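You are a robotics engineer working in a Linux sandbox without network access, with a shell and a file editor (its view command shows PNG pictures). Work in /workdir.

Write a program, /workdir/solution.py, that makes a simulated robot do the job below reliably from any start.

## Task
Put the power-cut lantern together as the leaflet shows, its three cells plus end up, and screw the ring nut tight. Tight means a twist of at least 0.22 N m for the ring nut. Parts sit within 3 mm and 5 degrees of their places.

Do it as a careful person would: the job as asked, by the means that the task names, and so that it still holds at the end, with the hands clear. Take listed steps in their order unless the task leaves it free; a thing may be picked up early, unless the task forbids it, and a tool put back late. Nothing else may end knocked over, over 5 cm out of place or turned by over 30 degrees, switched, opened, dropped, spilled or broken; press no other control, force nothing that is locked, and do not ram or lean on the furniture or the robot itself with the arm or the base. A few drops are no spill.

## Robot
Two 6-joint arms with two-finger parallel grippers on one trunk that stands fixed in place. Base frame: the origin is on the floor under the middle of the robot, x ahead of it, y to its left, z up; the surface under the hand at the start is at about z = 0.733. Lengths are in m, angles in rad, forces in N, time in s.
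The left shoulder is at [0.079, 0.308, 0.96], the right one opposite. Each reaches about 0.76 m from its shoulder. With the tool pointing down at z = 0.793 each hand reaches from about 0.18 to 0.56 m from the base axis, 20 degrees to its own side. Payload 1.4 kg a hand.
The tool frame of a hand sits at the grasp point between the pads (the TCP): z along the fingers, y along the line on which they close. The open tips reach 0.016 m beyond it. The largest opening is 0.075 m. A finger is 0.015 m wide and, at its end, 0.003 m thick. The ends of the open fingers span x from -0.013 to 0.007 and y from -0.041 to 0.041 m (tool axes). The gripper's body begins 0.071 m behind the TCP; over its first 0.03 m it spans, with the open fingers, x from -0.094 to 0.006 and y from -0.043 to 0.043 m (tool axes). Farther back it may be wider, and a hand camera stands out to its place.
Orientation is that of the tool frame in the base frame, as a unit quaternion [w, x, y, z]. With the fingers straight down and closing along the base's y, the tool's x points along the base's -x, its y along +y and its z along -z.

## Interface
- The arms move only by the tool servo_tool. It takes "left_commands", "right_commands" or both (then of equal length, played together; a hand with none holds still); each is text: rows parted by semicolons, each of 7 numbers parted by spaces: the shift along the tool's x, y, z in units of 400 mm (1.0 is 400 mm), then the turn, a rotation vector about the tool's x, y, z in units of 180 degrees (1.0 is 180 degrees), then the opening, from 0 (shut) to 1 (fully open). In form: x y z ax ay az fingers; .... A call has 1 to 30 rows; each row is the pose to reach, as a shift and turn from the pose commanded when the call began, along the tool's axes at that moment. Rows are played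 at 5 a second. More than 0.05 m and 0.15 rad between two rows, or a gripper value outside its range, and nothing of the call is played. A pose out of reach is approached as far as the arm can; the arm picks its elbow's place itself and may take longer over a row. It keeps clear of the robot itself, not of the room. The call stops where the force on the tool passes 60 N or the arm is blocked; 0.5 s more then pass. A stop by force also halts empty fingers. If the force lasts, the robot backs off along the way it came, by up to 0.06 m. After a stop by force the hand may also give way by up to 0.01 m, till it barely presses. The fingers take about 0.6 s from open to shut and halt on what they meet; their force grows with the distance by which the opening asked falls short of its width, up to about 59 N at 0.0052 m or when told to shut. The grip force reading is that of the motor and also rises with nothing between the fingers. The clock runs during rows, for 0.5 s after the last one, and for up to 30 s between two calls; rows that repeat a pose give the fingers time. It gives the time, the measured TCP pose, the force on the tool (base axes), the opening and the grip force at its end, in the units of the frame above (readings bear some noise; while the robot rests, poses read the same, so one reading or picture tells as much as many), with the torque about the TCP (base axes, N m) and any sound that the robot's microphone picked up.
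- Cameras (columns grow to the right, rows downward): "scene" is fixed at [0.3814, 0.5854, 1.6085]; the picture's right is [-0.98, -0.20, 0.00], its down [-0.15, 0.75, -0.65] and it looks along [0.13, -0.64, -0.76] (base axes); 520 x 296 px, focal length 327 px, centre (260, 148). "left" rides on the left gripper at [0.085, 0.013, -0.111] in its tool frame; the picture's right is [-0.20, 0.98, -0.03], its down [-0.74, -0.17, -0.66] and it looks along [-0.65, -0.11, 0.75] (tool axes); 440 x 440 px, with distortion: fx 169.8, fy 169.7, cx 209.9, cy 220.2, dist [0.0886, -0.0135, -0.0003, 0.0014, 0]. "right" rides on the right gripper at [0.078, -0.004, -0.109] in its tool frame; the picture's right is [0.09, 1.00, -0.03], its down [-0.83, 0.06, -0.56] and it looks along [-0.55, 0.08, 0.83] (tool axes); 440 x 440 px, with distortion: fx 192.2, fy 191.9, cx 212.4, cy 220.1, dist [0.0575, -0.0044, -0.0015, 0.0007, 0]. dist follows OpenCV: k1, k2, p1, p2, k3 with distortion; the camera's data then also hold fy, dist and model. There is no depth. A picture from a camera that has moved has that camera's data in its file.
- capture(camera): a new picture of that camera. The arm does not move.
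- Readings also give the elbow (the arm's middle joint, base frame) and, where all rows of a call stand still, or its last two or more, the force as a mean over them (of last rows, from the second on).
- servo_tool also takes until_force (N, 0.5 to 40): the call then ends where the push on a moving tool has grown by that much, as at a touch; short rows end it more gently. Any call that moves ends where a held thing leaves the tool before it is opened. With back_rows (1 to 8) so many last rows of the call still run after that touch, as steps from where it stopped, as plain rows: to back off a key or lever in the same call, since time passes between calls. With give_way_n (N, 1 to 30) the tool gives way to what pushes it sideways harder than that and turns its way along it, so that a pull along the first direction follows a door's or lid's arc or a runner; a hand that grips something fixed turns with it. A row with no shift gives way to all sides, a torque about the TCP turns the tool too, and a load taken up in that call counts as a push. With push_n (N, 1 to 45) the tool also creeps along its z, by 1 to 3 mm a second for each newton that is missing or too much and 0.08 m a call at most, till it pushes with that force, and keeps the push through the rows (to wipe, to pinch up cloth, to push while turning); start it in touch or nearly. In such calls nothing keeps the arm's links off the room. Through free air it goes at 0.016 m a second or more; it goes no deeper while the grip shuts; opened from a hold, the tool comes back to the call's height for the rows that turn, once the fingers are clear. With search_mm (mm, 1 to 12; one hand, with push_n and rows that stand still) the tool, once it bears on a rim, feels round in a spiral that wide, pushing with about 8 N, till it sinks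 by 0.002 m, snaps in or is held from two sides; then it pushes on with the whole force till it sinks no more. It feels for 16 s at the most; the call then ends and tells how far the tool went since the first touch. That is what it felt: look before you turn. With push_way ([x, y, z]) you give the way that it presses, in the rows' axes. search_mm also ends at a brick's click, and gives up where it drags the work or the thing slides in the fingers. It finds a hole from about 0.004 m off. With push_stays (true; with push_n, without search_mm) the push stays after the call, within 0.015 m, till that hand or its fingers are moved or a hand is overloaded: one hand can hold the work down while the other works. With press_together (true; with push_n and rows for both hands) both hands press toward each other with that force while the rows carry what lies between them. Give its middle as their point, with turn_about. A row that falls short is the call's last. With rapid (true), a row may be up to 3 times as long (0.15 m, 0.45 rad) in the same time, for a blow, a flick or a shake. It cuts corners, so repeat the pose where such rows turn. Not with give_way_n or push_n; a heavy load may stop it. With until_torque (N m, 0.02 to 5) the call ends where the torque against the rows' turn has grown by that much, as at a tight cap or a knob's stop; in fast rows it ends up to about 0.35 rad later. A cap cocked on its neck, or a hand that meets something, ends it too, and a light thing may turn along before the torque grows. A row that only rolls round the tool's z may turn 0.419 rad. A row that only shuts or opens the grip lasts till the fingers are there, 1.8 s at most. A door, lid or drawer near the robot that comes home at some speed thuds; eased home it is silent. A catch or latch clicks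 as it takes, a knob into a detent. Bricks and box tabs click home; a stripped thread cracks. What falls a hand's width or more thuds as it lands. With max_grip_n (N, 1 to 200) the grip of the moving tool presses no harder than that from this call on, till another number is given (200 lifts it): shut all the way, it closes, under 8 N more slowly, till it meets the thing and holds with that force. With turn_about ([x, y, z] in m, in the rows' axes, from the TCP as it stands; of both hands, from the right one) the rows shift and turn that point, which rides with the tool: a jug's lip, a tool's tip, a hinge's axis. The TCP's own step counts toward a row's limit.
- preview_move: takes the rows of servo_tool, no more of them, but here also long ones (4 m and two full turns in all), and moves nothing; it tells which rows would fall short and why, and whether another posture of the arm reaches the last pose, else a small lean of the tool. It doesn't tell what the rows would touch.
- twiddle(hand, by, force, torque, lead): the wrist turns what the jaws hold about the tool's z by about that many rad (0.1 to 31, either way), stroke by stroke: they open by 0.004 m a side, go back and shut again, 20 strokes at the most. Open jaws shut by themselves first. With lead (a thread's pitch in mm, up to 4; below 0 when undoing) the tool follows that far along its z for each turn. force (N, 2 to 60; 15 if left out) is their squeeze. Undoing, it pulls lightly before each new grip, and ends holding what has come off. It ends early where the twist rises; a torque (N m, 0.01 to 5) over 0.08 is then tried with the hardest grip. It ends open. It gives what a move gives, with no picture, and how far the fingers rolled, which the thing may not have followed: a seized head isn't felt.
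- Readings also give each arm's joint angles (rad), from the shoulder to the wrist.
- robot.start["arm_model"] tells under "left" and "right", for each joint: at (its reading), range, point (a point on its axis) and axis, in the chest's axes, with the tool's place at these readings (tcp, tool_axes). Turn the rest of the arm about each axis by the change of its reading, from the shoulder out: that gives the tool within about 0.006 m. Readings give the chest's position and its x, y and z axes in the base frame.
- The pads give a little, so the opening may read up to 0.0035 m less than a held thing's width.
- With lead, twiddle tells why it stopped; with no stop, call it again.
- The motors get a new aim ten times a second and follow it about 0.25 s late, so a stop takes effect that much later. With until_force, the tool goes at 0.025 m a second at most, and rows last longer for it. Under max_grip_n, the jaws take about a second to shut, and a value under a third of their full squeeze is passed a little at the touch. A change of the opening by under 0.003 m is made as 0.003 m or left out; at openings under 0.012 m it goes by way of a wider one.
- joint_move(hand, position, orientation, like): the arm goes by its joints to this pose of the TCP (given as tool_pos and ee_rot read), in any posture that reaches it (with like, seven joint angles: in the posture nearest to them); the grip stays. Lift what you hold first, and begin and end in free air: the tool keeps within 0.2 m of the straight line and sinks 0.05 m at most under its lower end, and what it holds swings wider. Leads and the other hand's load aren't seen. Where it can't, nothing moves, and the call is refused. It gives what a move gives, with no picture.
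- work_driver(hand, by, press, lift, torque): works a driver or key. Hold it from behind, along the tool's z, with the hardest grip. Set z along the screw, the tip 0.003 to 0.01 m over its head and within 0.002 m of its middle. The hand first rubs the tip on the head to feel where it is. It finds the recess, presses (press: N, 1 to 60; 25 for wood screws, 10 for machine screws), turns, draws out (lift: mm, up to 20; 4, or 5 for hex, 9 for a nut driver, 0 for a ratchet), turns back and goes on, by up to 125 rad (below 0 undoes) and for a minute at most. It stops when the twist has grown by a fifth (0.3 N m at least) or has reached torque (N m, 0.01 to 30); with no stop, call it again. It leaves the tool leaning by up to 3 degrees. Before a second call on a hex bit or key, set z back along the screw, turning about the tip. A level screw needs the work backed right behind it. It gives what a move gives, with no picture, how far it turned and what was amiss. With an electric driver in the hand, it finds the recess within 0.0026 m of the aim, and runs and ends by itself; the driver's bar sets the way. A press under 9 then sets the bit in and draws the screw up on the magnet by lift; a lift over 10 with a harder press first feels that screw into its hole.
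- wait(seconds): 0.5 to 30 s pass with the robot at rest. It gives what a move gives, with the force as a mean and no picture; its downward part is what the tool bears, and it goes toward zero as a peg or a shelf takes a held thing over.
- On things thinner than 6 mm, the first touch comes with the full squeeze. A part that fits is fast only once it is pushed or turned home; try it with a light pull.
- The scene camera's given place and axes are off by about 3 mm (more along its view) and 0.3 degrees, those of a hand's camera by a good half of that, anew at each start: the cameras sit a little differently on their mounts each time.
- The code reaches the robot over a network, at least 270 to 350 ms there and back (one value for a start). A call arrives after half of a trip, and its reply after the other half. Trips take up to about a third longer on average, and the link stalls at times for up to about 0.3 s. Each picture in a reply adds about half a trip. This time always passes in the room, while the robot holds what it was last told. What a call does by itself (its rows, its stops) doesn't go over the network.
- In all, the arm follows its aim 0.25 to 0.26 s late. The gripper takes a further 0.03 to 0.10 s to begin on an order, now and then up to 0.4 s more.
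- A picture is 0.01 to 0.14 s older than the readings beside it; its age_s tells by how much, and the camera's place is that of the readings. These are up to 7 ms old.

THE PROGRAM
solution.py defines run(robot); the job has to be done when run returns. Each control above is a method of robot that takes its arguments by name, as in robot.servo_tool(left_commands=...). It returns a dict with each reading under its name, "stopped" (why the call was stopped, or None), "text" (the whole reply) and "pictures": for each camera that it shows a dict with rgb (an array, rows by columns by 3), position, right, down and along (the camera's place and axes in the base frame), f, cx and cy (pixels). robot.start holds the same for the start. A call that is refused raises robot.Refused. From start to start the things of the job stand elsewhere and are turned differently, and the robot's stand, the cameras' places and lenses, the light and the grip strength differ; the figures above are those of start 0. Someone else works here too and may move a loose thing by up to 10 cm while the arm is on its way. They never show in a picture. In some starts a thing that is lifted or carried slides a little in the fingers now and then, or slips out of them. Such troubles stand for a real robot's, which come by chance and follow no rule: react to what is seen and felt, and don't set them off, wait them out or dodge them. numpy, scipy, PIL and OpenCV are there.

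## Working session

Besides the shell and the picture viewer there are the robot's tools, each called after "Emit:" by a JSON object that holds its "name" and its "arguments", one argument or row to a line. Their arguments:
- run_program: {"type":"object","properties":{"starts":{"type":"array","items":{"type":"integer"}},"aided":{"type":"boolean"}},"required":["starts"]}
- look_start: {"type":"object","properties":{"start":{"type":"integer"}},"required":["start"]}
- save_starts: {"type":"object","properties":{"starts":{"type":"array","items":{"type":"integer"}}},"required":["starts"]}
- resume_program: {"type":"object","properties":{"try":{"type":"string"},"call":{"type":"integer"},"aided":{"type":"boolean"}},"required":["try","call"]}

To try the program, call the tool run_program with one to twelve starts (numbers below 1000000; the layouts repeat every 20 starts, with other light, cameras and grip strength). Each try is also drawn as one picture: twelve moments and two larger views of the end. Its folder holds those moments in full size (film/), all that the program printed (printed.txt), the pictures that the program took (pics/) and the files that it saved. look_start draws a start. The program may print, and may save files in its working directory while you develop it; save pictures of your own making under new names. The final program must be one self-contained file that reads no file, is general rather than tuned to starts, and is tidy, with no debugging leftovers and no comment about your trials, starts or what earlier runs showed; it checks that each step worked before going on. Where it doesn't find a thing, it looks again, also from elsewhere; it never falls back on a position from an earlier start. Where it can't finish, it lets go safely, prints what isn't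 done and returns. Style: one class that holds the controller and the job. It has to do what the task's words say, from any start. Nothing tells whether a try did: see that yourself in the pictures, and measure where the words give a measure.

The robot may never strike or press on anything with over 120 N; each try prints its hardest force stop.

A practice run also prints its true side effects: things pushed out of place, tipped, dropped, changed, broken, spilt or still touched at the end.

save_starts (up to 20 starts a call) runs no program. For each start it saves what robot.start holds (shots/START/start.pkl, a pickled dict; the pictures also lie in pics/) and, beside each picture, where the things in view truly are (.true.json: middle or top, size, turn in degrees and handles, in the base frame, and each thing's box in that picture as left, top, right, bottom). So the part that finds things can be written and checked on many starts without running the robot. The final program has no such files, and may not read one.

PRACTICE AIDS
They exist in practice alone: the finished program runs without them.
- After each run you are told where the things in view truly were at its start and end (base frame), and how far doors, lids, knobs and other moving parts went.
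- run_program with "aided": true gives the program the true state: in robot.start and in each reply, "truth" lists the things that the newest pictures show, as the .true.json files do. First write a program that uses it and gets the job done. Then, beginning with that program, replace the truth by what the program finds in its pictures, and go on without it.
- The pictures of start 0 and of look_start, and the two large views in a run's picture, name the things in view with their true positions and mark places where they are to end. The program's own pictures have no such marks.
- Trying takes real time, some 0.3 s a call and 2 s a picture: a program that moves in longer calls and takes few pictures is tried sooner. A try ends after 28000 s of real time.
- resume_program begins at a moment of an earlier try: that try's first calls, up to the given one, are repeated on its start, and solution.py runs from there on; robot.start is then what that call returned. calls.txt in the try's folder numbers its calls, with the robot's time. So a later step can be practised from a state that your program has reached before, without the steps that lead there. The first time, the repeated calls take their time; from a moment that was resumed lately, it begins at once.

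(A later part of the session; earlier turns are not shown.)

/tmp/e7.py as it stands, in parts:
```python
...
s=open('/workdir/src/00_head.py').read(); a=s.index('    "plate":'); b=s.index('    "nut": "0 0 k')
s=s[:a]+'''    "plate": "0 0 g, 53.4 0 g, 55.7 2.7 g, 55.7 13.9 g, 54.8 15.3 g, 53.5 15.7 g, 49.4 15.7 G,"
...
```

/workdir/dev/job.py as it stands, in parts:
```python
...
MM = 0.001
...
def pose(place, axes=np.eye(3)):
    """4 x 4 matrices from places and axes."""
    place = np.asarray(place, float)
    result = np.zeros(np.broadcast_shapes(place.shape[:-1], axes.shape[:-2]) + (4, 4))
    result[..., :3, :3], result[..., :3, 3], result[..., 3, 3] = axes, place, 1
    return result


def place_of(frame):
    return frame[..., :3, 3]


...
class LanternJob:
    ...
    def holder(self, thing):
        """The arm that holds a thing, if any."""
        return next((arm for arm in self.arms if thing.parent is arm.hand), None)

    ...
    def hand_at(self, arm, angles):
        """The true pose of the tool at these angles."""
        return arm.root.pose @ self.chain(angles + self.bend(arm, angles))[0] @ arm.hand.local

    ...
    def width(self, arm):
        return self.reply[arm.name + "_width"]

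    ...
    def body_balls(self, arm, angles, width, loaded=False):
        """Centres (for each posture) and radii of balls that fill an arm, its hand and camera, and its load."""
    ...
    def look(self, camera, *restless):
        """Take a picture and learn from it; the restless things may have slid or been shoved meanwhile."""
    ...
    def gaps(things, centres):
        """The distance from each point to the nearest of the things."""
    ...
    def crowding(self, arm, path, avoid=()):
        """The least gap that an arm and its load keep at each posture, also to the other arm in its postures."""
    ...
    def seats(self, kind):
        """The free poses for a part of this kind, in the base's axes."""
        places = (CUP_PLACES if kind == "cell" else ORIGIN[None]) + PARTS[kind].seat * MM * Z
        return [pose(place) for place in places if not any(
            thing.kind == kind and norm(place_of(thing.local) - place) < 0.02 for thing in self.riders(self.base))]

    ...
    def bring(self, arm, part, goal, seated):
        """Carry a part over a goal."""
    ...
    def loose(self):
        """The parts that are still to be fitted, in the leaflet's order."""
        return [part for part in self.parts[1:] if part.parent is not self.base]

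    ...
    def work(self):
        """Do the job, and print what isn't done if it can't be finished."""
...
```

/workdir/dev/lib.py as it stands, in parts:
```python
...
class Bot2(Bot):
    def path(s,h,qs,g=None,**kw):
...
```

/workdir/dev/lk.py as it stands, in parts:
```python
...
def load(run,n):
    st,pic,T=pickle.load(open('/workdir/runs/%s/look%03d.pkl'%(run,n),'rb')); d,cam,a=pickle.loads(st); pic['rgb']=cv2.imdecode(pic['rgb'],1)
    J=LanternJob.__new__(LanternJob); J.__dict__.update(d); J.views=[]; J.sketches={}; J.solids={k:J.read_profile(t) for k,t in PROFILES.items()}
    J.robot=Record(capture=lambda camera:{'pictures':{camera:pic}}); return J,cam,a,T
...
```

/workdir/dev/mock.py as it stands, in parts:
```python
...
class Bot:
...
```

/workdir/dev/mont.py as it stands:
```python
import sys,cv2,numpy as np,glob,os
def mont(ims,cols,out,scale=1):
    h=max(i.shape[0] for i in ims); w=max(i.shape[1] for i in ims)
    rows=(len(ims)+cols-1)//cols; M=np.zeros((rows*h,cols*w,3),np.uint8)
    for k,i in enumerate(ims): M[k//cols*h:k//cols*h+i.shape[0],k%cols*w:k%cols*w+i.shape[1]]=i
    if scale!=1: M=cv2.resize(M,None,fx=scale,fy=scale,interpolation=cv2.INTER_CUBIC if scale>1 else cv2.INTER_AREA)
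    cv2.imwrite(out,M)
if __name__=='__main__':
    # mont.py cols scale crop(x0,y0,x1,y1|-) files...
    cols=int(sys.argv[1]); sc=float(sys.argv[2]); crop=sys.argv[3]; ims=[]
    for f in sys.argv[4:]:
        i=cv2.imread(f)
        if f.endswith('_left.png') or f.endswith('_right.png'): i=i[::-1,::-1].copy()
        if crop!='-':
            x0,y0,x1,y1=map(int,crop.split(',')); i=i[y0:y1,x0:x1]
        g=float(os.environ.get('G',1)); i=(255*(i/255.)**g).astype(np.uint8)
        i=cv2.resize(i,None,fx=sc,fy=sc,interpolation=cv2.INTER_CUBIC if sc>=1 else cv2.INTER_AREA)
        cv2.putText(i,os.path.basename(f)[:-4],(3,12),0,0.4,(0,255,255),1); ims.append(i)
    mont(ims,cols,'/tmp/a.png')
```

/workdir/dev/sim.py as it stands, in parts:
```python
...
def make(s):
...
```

```bash
cd /workdir/dev; cat rec.py; cat off.py | head -60; cat tr.py | head -40
```

```text
# dev helpers for runs: recording proxy, truth comparison
import os; os.environ['OMP_NUM_THREADS']=os.environ['OPENBLAS_NUM_THREADS']='1'
from off import *
from lib import watchdog
import traceback
class Rec:
    def __init__(s,robot): s.robot=robot; s.start=robot.start; s.Refused=robot.Refused; s.n=0; s.truth=robot.start.get('truth') or []; s.f=open('log.txt','w',buffering=1)
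    def __getattr__(s,n):
        def f(**k):
            r=getattr(s.robot,n)(**k); s.n+=1; s.last=r
            if n=='capture': s.truth=r.get('truth') or []
            extra=[l for l in r['text'].split('\n') if not l.startswith(('clock','left_','right_','chest','left joints','right joints','truth','stops so far')) and l.strip()]
            if extra and n!='capture': print('#%d !!'%s.n,' / '.join(extra)[:300],file=s.f)
            return r
        return f
def errors(J,T):
    T=things_of(T); o=[]
    for p in J.things:
        c=[(J.middle(p)-J.middle(t))/MM for t in T if t.kind==p.kind]
        if c: o.append('%s %.0f %.0f %.0f'%(p.kind[:3],*min(c,key=norm)))
    return ' | '.join(o)+' missing '+str([p.kind for p in J.missing()])
class Dev(LanternJob):
    """logs every look and move to log.txt"""
    seatnow=None
    def say(s,*a): print('#%d t%.0f'%(s.robot.n,s.reply['clock']),*a,file=s.robot.f)
    def state(s): return {k:v for k,v in s.__dict__.items() if k not in('robot','views','sketches','traced','mishaps')}
    def dump(s): pickle.dump(s.state(),open('state%03d.pkl'%s.robot.n,'wb'))
    @classmethod
    def again(c,R,run,call):
        s=c.__new__(c); f='/workdir/runs/%s/state%03d.pkl'%(run,call)
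        if os.path.exists(f): s.__dict__.update(pickle.load(open(f,'rb')))
        else:
            import lk; J,cam,a,T=lk.load(run,call); J.look(cam,*a); s.__dict__.update(J.__dict__)
        s.mishaps=(RuntimeError,ValueError,R.Refused); s.robot=R; R.n=call; s.views=[]; s.sketches={}; return s
    def rel(s):
        if s.seatnow is None: return ''
        p,seat=s.seatnow; M=inverse(s.base.pose@seat)@p.pose; d=axes_of(s.base.pose)@place_of(M)/MM; t=(p.pose[:2,2]-s.base.pose[:2,2])/DEG
        return ' rel %.1f %.1f %.1f tilt %.1f %.1f'%(*d,*t)
    def advance(s):
        s.dump(); s.say('STEP')
        try: super().advance()
        except Exception as e:
            s.say('MISHAP',e,' > '.join(f.name for f in traceback.extract_tb(sys.exc_info()[2]) if 'rec.py' not in f.filename)); raise
    def insert(s,arm,part,seat):
        s.seatnow=(part,seat); s.say('INSERT',part.kind,arm.name)
        try: super().insert(arm,part,seat); s.say('SEATED',part.kind,s.rel())
        finally: s.seatnow=None
    def put_down(s,arm,part,goal): s.say('PUT',part.kind,arm.name,goal[:3,3],goal[:3,2]); return super().put_down(arm,part,goal)
    retries=0
    def trace(s,views,t,*a):
        x=super().trace(views,t,*a); s.traced.append((t,x))
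        if len(views)>1: s.say('TRACE',t.kind,x)
        return x
    def screw(s,nut):
        k=s.best_stroke(); s.say('SCREW',k.arm.name,*np.round(np.array([k.tilt,k.first,k.last])/DEG),place_of(s.base.pose)); super().screw(nut)
    def set_fingers(s,arm,*a): super().set_fingers(arm,*a); a[0] or s.say('grip %.1f'%(s.width(arm)/MM))
    def drag(s,part): s.say('DRAG',part.kind); return super().drag(part)
    def survey(s):
        s.say('SURVEY',[(t.kind,t.misses) for t in s.things if t.misses],[p.kind for p in s.missing()]); super().survey()
    def search(s,views,kind,lying):
        r=super().search(views,kind,lying); s.say('search',kind,lying,'%.2f'%r.likeness,*((s.middle(r),r.pose[:3,2]) if r.likeness else ())); return r
    def pick(s,arm,part,grasp):
        s.say('PICK',part.kind,arm.name,'angle %.0f'%(np.arccos(-grasp[2,2])/DEG),s.middle(part)); return super().pick(arm,part,grasp)
    def catch(s,view,frame,doubt):
        b=inverse(view.camera.pose)@frame.pose; r=super().catch(view,frame,doubt); d=step_of(inverse(b)@inverse(view.camera.pose)@frame.pose)/MM_DEG
        if norm(d)>.01: s.caught+=' CATCH %s %s'%(getattr(frame,'kind','table'),'%.0f %.0f %.0f/%.0f %.0f %.0f'%tuple(d) if frame is not s.table else '')
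        return r
    def belief(s,*a):
        if a and len(s.caught)>14: s.caught+=' m%.2f'%a
        return super().belief(*a)
    def follow(s,arm,path,*a,**k):
        try: super().follow(arm,path,*a,**k)
        finally: s.say(arm.name[0],sys._getframe(1).f_code.co_name,sys._getframe(2).f_code.co_name,'miss %.1f %.1f %.1f'%tuple((carry(arm.hand.pose,PAD)-carry(s.hand_at(arm,path[-1]),PAD))/MM),'lift %.2f w %.1f'%(arm.lift,s.width(arm)/MM),'Fz %.0f Mz %.2f'%(s.reply[arm.name+'_wrist_force'][2],s.reply[arm.name+'_moment'][2]),s.rel())
    def look(s,camera,*a):
        st=pickle.dumps((s.state(),camera,a)); s.caught=''; s.traced=[]
        b=camera.pose; v=super().look(camera,*a); n=s.robot.n; pic=dict(s.robot.last['pictures'][camera.name]); pic['rgb']=cv2.imencode('.png',np.asarray(pic['rgb'],np.uint8))[1]
        pickle.dump((st,pic,s.robot.truth),open('look%03d.pkl'%n,'wb'))
        cv2.imwrite('v%03d.jpg'%n,draw(s,v,s.things)); T=things_of(s.robot.truth); o=''
        if s.seatnow:
            p,seat=s.seatnow; B=[t for t in T if t.kind=='base']; P=[t for t in T if t.kind==p.kind]
            if B and P: o=' true %.0f %.0f %.0f'%tuple((min((t.pose[:3,3] for t in P),key=lambda q:norm(q-p.pose[:3,3]))-B[0].pose[:3,3]-axes_of(s.base.pose)@place_of(seat))/MM)
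        elif not s.loose(): o=' '.join('%s %.0f %.0f %.0f y%.0f t%.0f'%(t['name'][-4:],*np.multiply(t['centre'][:2]+t['foot_top_z'][:1],1000),t['yaw'],t['tilt']) for t in s.robot.truth if t['name'].split()[-1] in('nut','base'))
        L=' '.join('%s%s%.0f'%(t.kind[:2] if t.kind!='hood' else 'hd','*' if t in a else '',100*x) for t,x in {id(t):(t,x) for t,x in s.traced+[(t,LanternJob.trace(s,[v],t)) for t in s.things if s.holder(t)]}.values() if x==x and (t in a or t is s.base or s.holder(t) or x<.35))
        s.say('look',camera.name,'fix %.1f %.1f %.1f'%tuple((carry(camera.pose,.14*Z)-carry(b,.14*Z))/MM),s.rel(),o,'[',L,']',s.caught); return v
def oops():
    e=sys.exc_info(); print('EXC',' > '.join('%s:%d'%(f.name,f.lineno) for f in traceback.extract_tb(e[2]) if 'rec.py' not in f.filename),repr(e[1])[:200])
def go(robot,*at,limit=4000):
    watchdog(limit); R=Rec(robot); t=time.time()
    J=Dev.again(R,*at) if at else Dev(R)
    try: J.work()
    except Exception: oops()
    print('real %.0f s, cpu %.0f s'%(time.time()-t,time.process_time()))
import sys,pickle,time,glob; sys.path.insert(0,'/workdir/dev')
from job import *
import job
from mont import mont
np.set_printoptions(precision=2,suppress=True,linewidth=170)
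def things_of(T):
    out=[]
    for t in T:
        k=t['name'].split()[-1]
        if k=='leaflet': continue
        c=np.array(t['centre'],float); R=spin(Z,t['yaw']*DEG)
        if t['tilt']>60 and t['tilt']<120: R=R@spin(Y,t['tilt']*DEG); c=c-R[:,2]*t['size'][2]/2
        else: c[2]=t['foot_top_z'][0]
        out.append(Record(kind=k,pose=pose(c,R)))
    return out
def draw(J,view,things,scale=2,others=(),crop=None,gamma=.7,col=(0,0,255)):
    im=(255*(np.clip(view.image[:,:,::-1],0,255)/255.)**gamma).astype(np.uint8); im=cv2.resize(im,None,fx=scale,fy=scale,interpolation=cv2.INTER_CUBIC)
    px=np.zeros((0,2))
    if things:
        px=J.project(view,J.outline(view,things,others)[0])[0]
        for p in px: cv2.circle(im,tuple(np.round(((p+.5)*scale-.5)*16).astype(int)),10,col,-1,cv2.LINE_AA,4)
    if crop and len(px):
        c=((px.min(0)+px.max(0))/2*scale); im=cv2.getRectSubPix(im,crop,tuple(np.round(c)+.5))
    return im[::-1,::-1].copy() if view.image.shape[0]==440 else im
# tr.py run [from to]: changes of the true places between the looks
import pickle,sys,glob,numpy as np
run=sys.argv[1]; a,b=(map(int,sys.argv[2:4]) if len(sys.argv)>2 else (0,9999)); last={}
for f in sorted(glob.glob('/workdir/runs/%s/look*.pkl'%run)):
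    n=int(f[-7:-4]); T=pickle.load(open(f,'rb'))[2]
    for t in T:
        c=np.array(t['centre']); L=last.setdefault(t['name'],[])
        if not any(np.abs(c-x).max()<.004 for x in L):
            L.append(c)
            if a<=n<=b and n>18: print(n,t['name'].split()[-1],t['centre'],'yaw',t['yaw'],'tilt',t['tilt'])
```

```bash
cd /workdir; ls runs/034_start52/film runs/034_start52 | tr '\n' ' ' | cut -c1-1500
```

```text
runs/034_start52: calls.txt film film.png log.txt look003.pkl look005.pkl look007.pkl look009.pkl look011.pkl look013.pkl look015.pkl look017.pkl look019.pkl look022.pkl look024.pkl look028.pkl look032.pkl look034.pkl look040.pkl look043.pkl look046.pkl look047.pkl look049.pkl look051.pkl look054.pkl look057.pkl look058.pkl look060.pkl look062.pkl look066.pkl look069.pkl look070.pkl look072.pkl look075.pkl look078.pkl look079.pkl look081.pkl look084.pkl look087.pkl look088.pkl look090.pkl look093.pkl look096.pkl look097.pkl look099.pkl look101.pkl look104.pkl look108.pkl look110.pkl look115.pkl pics printed.txt solution.py state000.pkl state044.pkl state055.pkl state067.pkl state076.pkl state085.pkl state094.pkl v003.jpg v005.jpg v007.jpg v009.jpg v011.jpg v013.jpg v015.jpg v017.jpg v019.jpg v022.jpg v024.jpg v028.jpg v032.jpg v034.jpg v040.jpg v043.jpg v046.jpg v047.jpg v049.jpg v051.jpg v054.jpg v057.jpg v058.jpg v060.jpg v062.jpg v066.jpg v069.jpg v070.jpg v072.jpg v075.jpg v078.jpg v079.jpg v081.jpg v084.jpg v087.jpg v088.jpg v090.jpg v093.jpg v096.jpg v097.jpg v099.jpg v101.jpg v104.jpg v108.jpg v110.jpg v115.jpg  runs/034_start52/film: 00_0s.png 01_15s.png 02_62s.png 03_82s.png 04_102s.png 05_126s.png 06_152s.png 07_192s.png 08_235s.png 09_286s.png 10_346s.png 11_392s.png 
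```

```bash
cd /workdir/dev; cat > t34.py <<'E'
from lk import *
run,n=sys.argv[1],int(sys.argv[2])
J,cam,a,T=load(run,n); J.look(cam,*a)
J2=load(run,int(sys.argv[3]))[0]
part=next(filter(J.holder,J.things)); arm=J.holder(part)
print('base',J.base.pose[:3,3],'start',arm.angles,'end',J2.arms[J.arms.index(arm) if 0 else (0 if arm.name=='left' else 1)].angles)
p2=next(filter(J2.holder,J2.things))
seat=min(J.seats(part.kind),key=lambda s:norm((place_of(J.base.pose@s)-place_of(p2.pose))[:2]))
def follow(ar,path,**k):
    print(ar.name,len(path)); g=J.crowding(ar,path)
    c,r=J.body_balls(ar,path,J.width(ar),True); gb=(J.gaps([J.base],c)-r)
    for i in range(0,len(path),2): print(i,path[i],place_of(J.hand_at(ar,path[i]))/MM,'%.0f %.0f ball %d'%(g[i]/MM,gb[i].min()/MM,gb[i].argmin()))
J.follow=follow; J.weigh=lambda a:0
J.bring(arm,part,J.base.pose@seat,True)
E
python3 t34.py 034_start52 28 32; python3 mont.py 2 1 0 ../runs/034_start52/film/0[345]*.png ../runs/034_start52/v032.jpg
```

```text
base [ 0.43 -0.01  0.73] start [ 0.25  0.93  1.62  0.9  -0.96 -1.18] end [-1.02  0.93  1.31  0.79  0.99  1.61]
left 72
0 [ 0.26  0.91  1.64  0.91 -0.96 -1.17] [446.63 243.12 825.01] 32 182 ball 124
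2 [ 0.31  0.76  1.77  0.98 -0.94 -1.1 ] [415.92 252.94 857.96] 67 200 ball 121
4 [ 0.36  0.59  1.92  1.06 -0.92 -1.02] [375.75 259.01 891.64] 69 222 ball 121
6 [ 0.41  0.44  2.06  1.13 -0.9  -0.95] [337.94 259.46 916.51] 73 242 ball 121
8 [ 0.41  0.42  2.08  1.14 -0.89 -0.94] [331.15 258.09 918.84] 76 244 ball 121
10 [ 0.4   0.42  2.07  1.14 -0.87 -0.92] [328.79 255.69 916.46] 79 242 ball 121
12 [ 0.38  0.42  2.07  1.13 -0.85 -0.89] [325.34 252.42 913.01] 84 239 ball 121
14 [ 0.35  0.42  2.07  1.13 -0.81 -0.84] [320.28 248.09 907.96] 91 235 ball 121
16 [ 0.31  0.43  2.06  1.12 -0.77 -0.78] [313.38 243.01 901.03] 95 231 ball 121
18 [ 0.26  0.43  2.06  1.11 -0.71 -0.71] [304.85 237.97 892.29] 86 226 ball 121
20 [ 0.2   0.43  2.05  1.1  -0.64 -0.61] [295.41 233.99 882.15] 78 223 ball 121
22 [ 0.13  0.44  2.04  1.08 -0.55 -0.51] [286.21 231.93 871.29] 65 220 ball 121
24 [ 0.05  0.45  2.03  1.07 -0.47 -0.4 ] [278.58 232.1  860.58] 54 218 ball 121
26 [-0.03  0.45  2.02  1.05 -0.38 -0.28] [273.64 234.15 850.84] 46 217 ball 121
28 [-0.1   0.46  2.01  1.04 -0.28 -0.16] [271.98 237.26 842.68] 43 213 ball 81
30 [-0.18  0.46  2.    1.02 -0.19 -0.05] [273.65 240.43 836.44] 45 196 ball 81
32 [-0.25  0.47  1.99  1.   -0.11  0.07] [278.3  242.77 832.19] 51 182 ball 81
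34 [-0.33  0.48  1.98  0.99 -0.02  0.18] [285.44 243.61 829.88] 55 164 ball 8
36 [-0.4   0.48  1.97  0.97  0.06  0.29] [294.64 242.4  829.44] 55 141 ball 8
38 [-0.47  0.49  1.96  0.96  0.15  0.4 ] [305.5  238.61 830.88] 53 120 ball 8
40 [-0.55  0.49  1.95  0.94  0.24  0.51] [317.58 231.62 834.29] 49 101 ball 8
42 [-0.62  0.5   1.94  0.93  0.33  0.62] [330.17 220.89 839.74] 42 86 ball 8
44 [-0.7   0.5   1.93  0.91  0.42  0.74] [342.3  206.13 847.16] 35 77 ball 8
46 [-0.78  0.51  1.92  0.9   0.51  0.86] [352.79 187.64 856.28] 31 77 ball 8
48 [-0.85  0.52  1.91  0.88  0.6   0.97] [360.61 166.45 866.52] 32 86 ball 8
50 [-0.92  0.52  1.91  0.87  0.68  1.07] [365.21 144.22 877.09] 38 92 ball 86
52 [-0.98  0.53  1.9   0.85  0.75  1.17] [366.76 122.89 887.12] 46 93 ball 98
54 [-1.03  0.53  1.89  0.84  0.81  1.24] [366.06 104.16 895.87] 48 89 ball 76
56 [-1.07  0.53  1.89  0.84  0.86  1.3 ] [364.18  89.13 902.89] 38 86 ball 74
58 [-1.1   0.54  1.88  0.83  0.89  1.35] [362.06  78.08 908.05] 31 85 ball 66
60 [-1.12  0.54  1.88  0.83  0.91  1.38] [360.25  70.49 911.6 ] 25 81 ball 34
62 [-1.13  0.54  1.88  0.82  0.93  1.4 ] [358.83  65.24 914.05] 21 78 ball 18
64 [-1.14  0.56  1.85  0.82  0.94  1.41] [362.09  58.84 913.87] 23 71 ball 10
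66 [-1.1   0.67  1.69  0.81  0.94  1.48] [388.84  32.87 904.4 ] 34 34 ball 18
68 [-1.06  0.81  1.51  0.8   0.94  1.54] [420.46   7.82 890.91] -3 -3 ball 42
70 [-1.03  0.93  1.34  0.8   0.94  1.6 ] [448.04  -9.43 877.26] 3 3 ball 47Traceback (most recent call last):
  File "/workdir/dev/mont.py", line 15, in <module>
    x0,y0,x1,y1=map(int,crop.split(',')); i=i[y0:y1,x0:x1]
    ^^^^^^^^^^^
ValueError: not enough values to unpack (expected 4, got 1)
```

View /tmp/a.png

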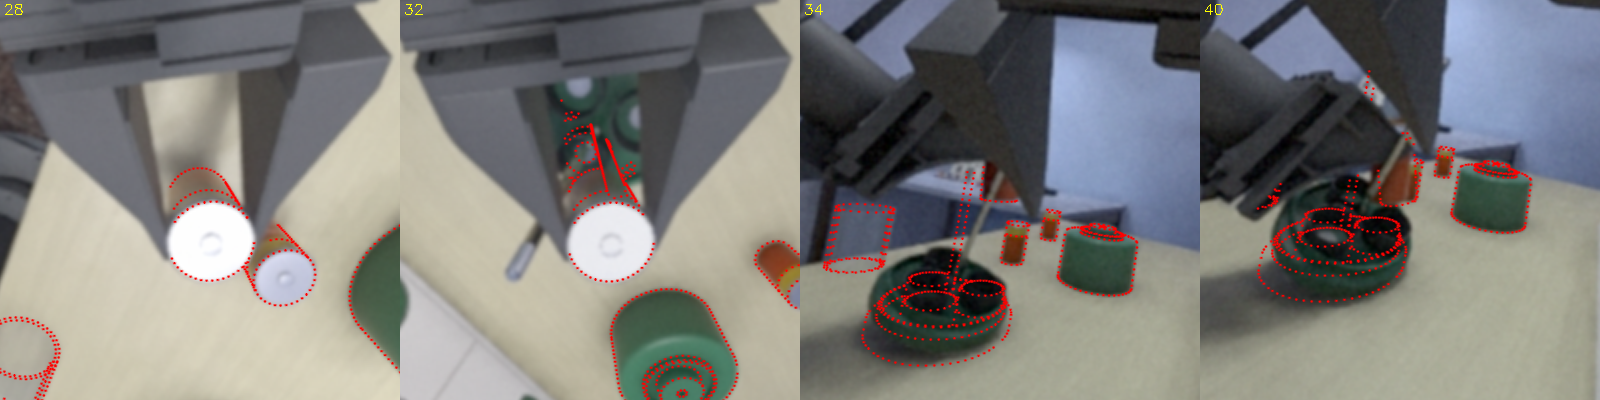

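```bash
cd /workdir/dev; cat mock.py sim.py ed.py; cat ../src/80_nut.py
```

```text
# kinematic smoke test without pictures: mock.py start...
import os; os.environ['OMP_NUM_THREADS']=os.environ['OPENBLAS_NUM_THREADS']='1'
from sim import *
import traceback
class Bot:
    class Refused(Exception): pass
    def __init__(s,J): s.J=J; s.r=dict(J.reply); s.cmd={a.name:J.chain(a.command)[0] for a in J.arms}; s.q={a.name:a.motors for a in J.arms}; s.t=0; s.n=0; s.turn=0
    def servo_tool(s,max_grip_n=0,**k):
        J=s.J; (key,text),=k.items(); h=key[:-9]; arm=J.arms[h=='right']; R=np.array([r.split() for r in text.split(';')],float); assert len(R)<=30 and 0<=R[0,6]<=1
        P=s.cmd[h]@nudge(R[:,:6]*np.repeat([.4,np.pi],3)); d=step_of(inverse(np.r_[[s.cmd[h]],P[:-1]])@P)
        assert norm(d[:,:3],axis=1).max()<.05 and norm(d[:,3:],axis=1).max()<.15,d
        s.cmd[h]=P[-1]; q=s.q[h]; C=J.unchain(P)
        for c in C-arm.lift*J.bearing(arm,arm.angles if arm.lift<0 else C):
            L=J.lag(arm,q); q=np.clip(q,c+JOINT_SAG-L,c+JOINT_SAG+L)
        s.q[h]=q; T=pose(arm.origin)@J.chain(q)[0]; w=R[-1,6]*.075
        if w==0: t=min(J.things,key=lambda t:norm(carry(t.pose,(PARTS[t.kind].floor+10)*MM*Z)-carry(arm.hand.pose,PAD))); w=PARTS[t.kind].width*MM
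        s.t+=len(R)/5+.85; s.n+=1; nut=J.parts[-1]
        s.r=dict(s.r,**{h+'_tool_pos':T[:3,3],h+'_ee_rot':np.roll(Rotation.from_matrix(T[:3,:3]).as_quat(),1),h+'_width':w,'stopped':None,'text':'','clock':s.t,
            h+'_moment':[0,0,.08+(.0065*360*max(171-nut.local[2,3]/MM,0) if nut.parent is J.base else 0)],
            h+'_joint angles':[-arm.side*q[0],q[1],0,q[2],q[3],arm.side*q[4]+np.pi/2,-arm.side*q[5]]})
        return s.r
class M(LanternJob):
    def look(s,camera,*a): s.robot.t+=1.3; s.robot.n+=1
    def trace(s,*a): return np.nan
    def drag(s,p):
        w=p.pose; a=min(s.arms,key=lambda a:norm(a.origin-w[:3,3])); s.survey=lambda:s.attach(p,s.table,pose(.08*unit((a.origin-w[:3,3])*[1,1,0]))@w,[0]*6); super().drag(p); s.o+=" drag"
    def put_down(s,a,p,g): s.o+=' put-%s%d(%.2f %.2f)'%(p.kind,8-len(s.loose()),*g[:2,3]); super().put_down(a,p,g)
    def screw(s,n): k=s.best_stroke(); s.o+=' t%d screw %d %d'%(s.robot.t,k.tilt/DEG+.1,(k.first-k.last)/DEG); super().screw(n)
if __name__=='__main__':
    for st in sys.argv[1:]:
        J=make(int(st)); J.__class__=M; J.robot=Bot(J); J.o=''; t=time.time(); job.print=lambda x:setattr(J,'o',J.o+' ['+x[:60]+']')
        try: J.work()
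        except Exception: traceback.print_exc(-3)
        print(st,J.o.replace(' [The lantern is put together and its nut is tight.]',' OK'),J.robot.n,'calls %d s sim, %d s'%(J.robot.t,time.time()-t),flush=True)
# offline: a job whose things are put in from the truth
import os
from off import *
from truth import *
def make(s):
    J=LanternJob(Record(start=start(s),Refused=OSError)); T=things_of(truth(s))
    J.table.local=pose(Z*[t for t in T if t.kind=='base'][0].pose[2,3]); J.refresh()
    for t in T: J.attach([p for p in J.missing() if p.kind==t.kind][0],J.table,t.pose,[0]*6)
    P=np.array([J.middle(t)[:2] for t in J.things]); f='/workdir/dev/bare/bare_%d.pkl'%(s%20); B=pickle.load(open(f,'rb')) if os.path.exists(f) else P[:1]
    bare=.09-norm(CHART[:,:,None,:2]-B,axis=-1).min(-1); J.room=FREE_BORDER-J.outside(np.r_[P,ROBOT_SIDES]); J.room[bare>0]=np.maximum(J.room,bare)[bare>0]
    J.spots=CHART[(J.outside(np.r_[P,CHART[bare>.08,:2]])<MM)&(J.room>.08)]
    return J
def sub(p,a,b):
    p='/workdir/src/'+p if '/' not in p else p; s=open(p).read(); assert s.count(a)==1,(p,a,s.count(a)); open(p,'w').write(s.replace(a,b))
def method(p,name,text):
    "replace (or with text='' delete) a method, decorators included"
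    import re
    p='/workdir/src/'+p; s=open(p).read()
    m=re.search(r'(    @staticmethod\n)?    def %s\(.*?\n(?=    @staticmethod\n|    def |    # ---|\Z)'%name,s,re.S); assert m,(p,name)
    open(p,'w').write(s[:m.start()]+(text.strip('\n')+'\n\n' if text else '')+s[m.end():])
    # ---------------------------------------------------------------- screwing

    def on_nut(self, yaws, tilt):
        """Poses of the tool that grip the nut on the rod."""
        return pose(carry(self.base.pose, self.nut_level * Z), spin(Z, yaws)) @ self.grasps("nut", tilt)

    def most_press(self, arm, angles):
        """The hardest press at which no joint yields too far."""
        return np.minimum(MOST_YIELD / np.abs(self.bearing(arm, angles)).max(-1, keepdims=True), MOST_PRESS)

    def best_stroke(self):
        """The arm, tilt and first and last yaw of a long and nearly upright clockwise stroke."""
        yaws, strokes = np.arange(200, -200, -5) * DEG, []
        for arm in self.arms:
            for tilt in np.arange(0, 65, 5) * DEG:
                angles, slack = self.solve(arm, self.on_nut(yaws, tilt))
                centres, radii = self.body_balls(arm, angles, self.gape("nut"))
                free = (slack > 0.05) & np.isfinite(self.tightness(self.clearance((), centres), radii))
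                free &= (np.abs(yaws - angles[:, 0]) < np.pi) & (angles[:, 2] > STEADY_ELBOW - 0.05)
                pressed = angles - self.most_press(arm, angles) * self.bearing(arm, angles)
                free &= ((pressed > JOINT_LOW) & (pressed < JOINT_HIGH)).all(1)
                for first, last in np.flatnonzero(np.diff(np.r_[0, free, 0])).reshape(-1, 2) - [0, 1]:
                    strokes.append(Record(merit=np.log(yaws[first] - yaws[last] + 0.01) - tilt,
                                          arm=arm, tilt=tilt, first=yaws[first], last=yaws[last]))
        if not strokes:
            raise RuntimeError("no hand can turn the nut where it is")
        return max(strokes, key=lambda stroke: stroke.merit)

    def circle(self, stroke, begin, end, **options):
        """Lead the hand around the rod from one yaw to another."""
        yaws = begin + (end - begin) * self.eased(abs(end - begin) / 0.13)
        self.follow(stroke.arm, self.solve(stroke.arm, self.on_nut(yaws, stroke.tilt))[0], **options)

    def growth(self, count):
        """By how much the last twists on the nut exceed that of its free running."""
        return np.array(self.twists[-count:]) - np.median(self.twists[:24]) if self.twists else np.zeros(1)

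    def wind(self, nut, stroke):
        """Turn the gripped nut by one stroke, or till it is tight, and give the yaw reached.

        The hand presses the lantern to the table, the harder the more the twist grows, so that it can't
        turn along. If it still does, for long and against a firm twist, the nut is tight as well.
        """
        arm, yaw = stroke.arm, stroke.first
        while yaw > stroke.last + DEG and not self.tight:
            grown = max(self.growth(3).max() - 0.05, 0)
            step = (yaw - stroke.last) / np.ceil((yaw - stroke.last) / ((41 if grown < 0.04 else 10) * DEG))
            press = min(3 + 2 * len(self.twists), 14) + 100 * grown
            self.circle(stroke, yaw, yaw - step, lift=-min(press, *self.most_press(arm, arm.angles)))
            nut.local, yaw = nut.local @ pose(-step * THREAD_LEAD * Z, spin(Z, -step)), yaw - step
            self.twists.append(self.reply[arm.name + "_moment"][2])
            self.tight = self.growth(1)[0] > TIGHT or np.median(self.growth(19)) > FIRM
        self.circle(stroke, yaw, yaw, lift=0)
        self.doubt = self.loosened(nut, [0, 0, 0.3, 0, 0, 10])
        return yaw

    def screw(self, nut):
        """Screw the nut down the rod till it is tight."""
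        stroke = self.best_stroke()
        arm, yaw = stroke.arm, (stroke.first + stroke.last) / 2
        tool = self.on_nut(yaw, stroke.tilt + 0.3)
        self.park(self.other(arm))
        arm.opening = self.gape("nut")
        self.travel(arm, self.solve(arm, pose(0.7 * self.way_back(tool)) @ tool)[0])
        self.check(arm.camera, self.base)
        self.slide(arm, self.on_nut(yaw, stroke.tilt), 0.008)
        for _ in range(int(MOST_TURNS * 2 * np.pi / (stroke.first - stroke.last + 0.1))):
            self.circle(stroke, yaw, stroke.first)
            self.check(arm.camera, self.base)
            self.settle(arm, self.on_nut(stroke.first, stroke.tilt), 2 * MM)
            self.set_fingers(arm, 0)
            if self.grips(arm, nut):
                yaw = self.wind(nut, stroke)
            else:
                # The hood's knob below the nut is wider than it, the ring above is thinner.
                self.nut_level += 2 * MM * np.sign(self.width(arm) - PARTS["nut"].width * MM)
                yaw = stroke.first
            self.set_fingers(arm, self.gape("nut"))
            if self.tight:
                self.circle(stroke, yaw, (stroke.first + stroke.last) / 2)
                return self.slide(arm, pose(0.7 * self.way_back(tool)) @ tool)
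        raise RuntimeError("the nut doesn't get tight")
```

```bash
cd /workdir/dev; cp -r ../src ../old/src_034; cat > t35.py <<'E'
# tight travels in the mock
from mock import *
class M2(M):
    def follow(s,arm,path,*a,**k):
        n=[sys._getframe(i).f_code.co_name for i in (1,2,3,4)]
        if n[0]=='travel':
            P=np.vstack([arm.angles,path]); P=np.vstack([np.linspace(a_,b_,5)[1:] for a_,b_ in zip(P,P[1:])]); g=s.crowding(arm,P)/MM; h=len(g)//2
            L=s.load(arm); nm=[x for x in n[1:] if x!='approach'][0]
            if g[h:].min()<12 or g[:h].min()<min(g[0]-1,12): s.o+='\n   %s %s %s: start %.0f min1 %.0f min2 %.0f end %.0f'%(nm,arm.name[0],L.kind if L else s.loose() and s.loose()[0].kind,g[0],g[:h].min(),g[h:].min(),g[-1])
        return super().follow(arm,path,*a,**k)
if __name__=='__main__':
    for st in sys.argv[1:]:
        J=make(int(st)); J.__class__=M2; J.robot=Bot(J); J.o=''; t=time.time(); job.print=lambda x:setattr(J,'o',J.o+' ['+x[:60]+']')
        try: J.work()
        except Exception: traceback.print_exc(-3)
        print(st,J.o.replace(' [The lantern is put together and its nut is tight.]',' OK'),J.robot.n,'calls %d s sim, %d s'%(J.robot.t,time.time()-t),flush=True)
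E
(timeout 560 python3 t35.py 0 1 2 3 4 5 6 7 8 9 > /tmp/m1.txt 2>&1 &) ; timeout 560 python3 t35.py 12 10 11 13 14 15 16 17 18 19 > /tmp/m2.txt 2>&1; sleep 5; cat /tmp/m1.txt /tmp/m2.txt | cut -c1-170
```

```text
0  put-base0(0.48 -0.24)
   bring r cell: start 18 min1 18 min2 10 end 10
   bring r cell: start 40 min1 34 min2 8 end 8
   bring l cell: start 40 min1 40 min2 10 end 10 t557 screw 5 225 OK 312 calls 832 s sim, 28 s
1  put-base0(0.46 0.18)
   bring l cell: start 40 min1 40 min2 10 end 10
   bring r cell: start 38 min1 26 min2 9 end 9
   bring l cell: start 42 min1 27 min2 10 end 10 drag put-nut7(0.47 0.34) t619 screw 5 225 OK 336 calls 893 s sim, 68 s
2  put-base0(0.46 -0.08)
   bring l cell: start 31 min1 31 min2 7 end 7
   bring r cell: start 40 min1 40 min2 9 end 9
   bring l cell: start 30 min1 30 min2 11 end 11 t535 screw 10 175 OK 322 calls 832 s sim, 28 s
3  put-base0(0.36 0.22)
   bring r cell: start 42 min1 38 min2 6 end 6
   bring l cell: start 40 min1 30 min2 8 end 8
   bring r cell: start 40 min1 27 min2 10 end 10
   bring r housing: start 29 min1 28 min2 -3 end -3
   bring r tower: start 41 min1 41 min2 -17 end -17
   bring r globe: start 41 min1 41 min2 -23 end -23
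   bring r hood: start 40 min1 40 min2 -17 end -17 t533 screw 0 230 OK 308 calls 799 s sim, 27 s
4  put-base0(0.36 0.02)
   bring r cell: start 42 min1 42 min2 8 end 8
   bring l cell: start 42 min1 24 min2 8 end 8
   bring r cell: start 40 min1 23 min2 9 end 9
   pick r globe: start 35 min1 25 min2 -13 end -13 put-nut7(0.37 -0.20) t584 screw 0 225 OK 327 calls 852 s sim, 32 s
5  put-base0(0.42 -0.02)
   bring r cell: start 40 min1 35 min2 8 end 8
   bring r cell: start 41 min1 24 min2 9 end 9 t538 screw 10 194 OK 315 calls 819 s sim, 28 s
6 
   bring r cell: start 42 min1 42 min2 9 end 9
   bring l cell: start 40 min1 40 min2 7 end 7
   bring r cell: start 40 min1 40 min2 10 end 10 t517 screw 5 220 OK 295 calls 792 s sim, 14 s
7  put-base0(0.44 0.04)
   bring l cell: start 32 min1 32 min2 7 end 7
   bring l cell: start 41 min1 41 min2 11 end 11
   bring r cell: start 32 min1 32 min2 8 end 8 put-nut7(0.41 0.22) t571 screw 10 160 OK 340 calls 861 s sim, 28 s
8  put-base0(0.46 0.08)
   bring l cell: start 24 min1 24 min2 9 end 9
   bring l cell: start 41 min1 29 min2 8 end 8
   bring l cell: start 35 min1 35 min2 5 end 5 t558 screw 10 185 OK 323 calls 854 s sim, 27 s
9  put-base0(0.36 0.14)
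   bring l cell: start 42 min1 25 min2 9 end 9
   bring r cell: start 40 min1 40 min2 9 end 9
   bring r cell: start 41 min1 41 min2 10 end 10 drag t562 screw 0 235 OK 318 calls 826 s sim, 86 s
12 
   bring l cell: start 29 min1 29 min2 -3 end -1
   bring r cell: start 37 min1 30 min2 12 end 12
   bring l cell: start 40 min1 26 min2 9 end 9 t540 screw 10 185 OK 311 calls 838 s sim, 15 s
10  put-base0(0.46 0.10)
   bring l cell: start 38 min1 34 min2 9 end 9
   bring r cell: start 40 min1 40 min2 12 end 12
   bring r cell: start 40 min1 40 min2 6 end 6 t528 screw 10 210 OK 314 calls 820 s sim, 28 s
11  put-base0(0.40 0.20)
   bring r base: start 39 min1 39 min2 2 end 2
   bring l cell: start 41 min1 28 min2 9 end 9
   bring r cell: start 41 min1 22 min2 12 end 12
   bring r cell: start 25 min1 25 min2 9 end 9 drag
   bring r hood: start 41 min1 41 min2 11 end 11 t582 screw 0 230 OK 319 calls 848 s sim, 74 s
13  put-base0(0.46 -0.34)
   bring r cell: start 40 min1 30 min2 8 end 8
   bring r cell: start 41 min1 28 min2 8 end 8
   bring r cell: start 31 min1 24 min2 6 end 6
   pick r nut: start 40 min1 27 min2 12 end 12 t614 screw 0 230 OK 325 calls 881 s sim, 29 s
14  put-base0(0.34 0.06)
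   bring r cell: start 41 min1 24 min2 8 end 8
   bring l cell: start 42 min1 39 min2 8 end 8
   bring r cell: start 41 min1 41 min2 10 end 10 t531 screw 0 230 OK 308 calls 796 s sim, 29 s
15  put-base0(0.36 0.08)
   pick l cell: start 50 min1 43 min2 5 end 5
   bring l cell: start 31 min1 30 min2 6 end 6 put-cell1(0.32 0.22)
   bring r cell: start 41 min1 41 min2 -1 end -1
   bring l cell: start 42 min1 41 min2 8 end 8
   bring r cell: start 42 min1 42 min2 8 end 8 t600 screw 0 230 OK 330 calls 867 s sim, 35 s
16  put-base0(0.46 0.14)
   bring l cell: start 27 min1 27 min2 7 end 7
   bring l cell: start 42 min1 42 min2 8 end 8
   bring l cell: start 39 min1 33 min2 11 end 11 t553 screw 5 225 OK 310 calls 826 s sim, 24 s
17  put-base0(0.44 0.36)
   bring l cell: start 42 min1 42 min2 9 end 9
   bring l cell: start 40 min1 40 min2 9 end 9 put-housing2(0.58 -0.12)
   bring l cell: start 31 min1 31 min2 6 end 6
   bring r nut: start 42 min1 42 min2 -51 end -51 t615 screw 0 230 OK 329 calls 881 s sim, 56 s
18  put-base0(0.50 0.08)
   bring l cell: start 41 min1 41 min2 9 end 9
   bring r cell: start 34 min1 34 min2 10 end 10
   bring l cell: start 27 min1 27 min2 11 end 11 put-base3(0.46 -0.06) t594 screw 15 150 OK 350 calls 893 s sim, 36 s
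19  put-base0(0.54 -0.10)
   bring r cell: start 41 min1 30 min2 10 end 10 put-base1(0.46 0.14)
   bring l cell: start 23 min1 23 min2 7 end 7
   bring l cell: start 39 min1 39 min2 9 end 9 drag t642 screw 5 220 OK 339 calls 914 s sim, 80 s
```

```bash
cd /workdir/runs; cat 02[5-9]_*/log.txt 03*/log.txt | grep -h '!!' | sed -E 's/^#[0-9]+ //; s/-?[0-9]+(\.[0-9]+)?/N/g' | cut -c1-200 | sort | uniq -c | sort -rn | head -20; cat 03*/log.txt | grep -h MISHAP | sed -E 's/^#[0-9]+ t[0-9]+ //; s/[0-9]+/N/g' | cut -c1-130 | sort | uniq -c | sort -rn | head -50
```

```text
    371 !! stops so far: N
     15 !! left hand out of reach, approached as far as the arm can: row N (row N: the arm can't take that pose from this posture; short by N m and N rad)
      8 !! stopped in row N (right hand): the held thing left the tool; the commanded pose is now the measured one
      7 !! stops so far: N / stopped in row N (right hand): the arm was blocked; the commanded pose is now the measured one
      7 !! stopped in row N (left hand): the held thing left the tool; the commanded pose is now the measured one
      7 !! right hand out of reach, approached as far as the arm can: row N (row N: the arm can't take that pose from this posture; short by N m and N rad)
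      6 !! heard: thud
      1 !! heard: thud / stopped in row N (left hand): the held thing left the tool; the commanded pose is now the measured one
     12 MISHAP the cell is out of reach advance > drag
     10 MISHAP test drop of the tower advance > insert > bring
     10 MISHAP test drop of the cell advance > insert > bring
      7 MISHAP the tower is nowhere to be seen advance > first_survey > survey
      7 MISHAP the cell is nowhere to be seen advance > survey
      6 MISHAP the base is nowhere to be seen advance > survey
      5 MISHAP the tower can't be put down as it is held advance > put_down > bring
      5 MISHAP test drop of the globe advance > insert > bring
      5 MISHAP stopped in row N (left hand): the held thing left the tool; the commanded pose is now the measured one advance > pick > hoi
      4 MISHAP the tower isn't where it was advance > pick > check
      3 MISHAP the nut doesn't go in advance > insert > thread
      3 MISHAP stopped in row N (right hand): the held thing left the tool; the commanded pose is now the measured one advance > pick > ho
      3 MISHAP a pose is beyond the right arm's reach advance > pick > settle > slide
      2 MISHAP the right arm finds no free way advance > put_down > bring > bring > travel
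      2 MISHAP the cell isn't where it was advance > pick > pick > check
      2 MISHAP the cell isn't where it was advance > pick > check
      2 MISHAP the base isn't where it was advance > pick > check
      2 MISHAP test drop of the housing advance > insert > bring
      2 MISHAP test drop of the hood advance > insert > bring
      2 MISHAP test drag of the nut advance > pick
      2 MISHAP stopped in row N (right hand): the held thing left the tool; the commanded pose is now the measured one advance > insert > 
      1 MISHAP the tower sticks advance > insert > lower
      1 MISHAP the nut isn't where it was advance > pick > pick > check
      1 MISHAP the nut isn't where it was advance > pick > check
      1 MISHAP the hood isn't where it was advance > pick > pick > check
      1 MISHAP the grip on the tower reads N mm advance > pick
      1 MISHAP the globe isn't where it was advance > pick > check
      1 MISHAP the globe isn't down in its place advance > insert
      1 MISHAP the cell is nowhere to be seen advance > pick > drag > survey
      1 MISHAP the cell is nowhere to be seen advance > drag > survey
      1 MISHAP the base isn't where it was advance > insert > thread > check
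      1 MISHAP the base isn't where it was advance > insert > check
      1 MISHAP test drop of the nut advance > put_down > bring
      1 MISHAP test drop of the base advance > put_down > bring
      1 MISHAP test drag of the cell advance > pick
      1 MISHAP stopped in row N (right hand): the held thing left the tool; the commanded pose is now the measured one advance > pick > pi
      1 MISHAP stopped in row N (left hand): the held thing left the tool; the commanded pose is now the measured one advance > insert > b
      1 MISHAP a pose is beyond the left arm's reach advance > pick > pick > slide
```

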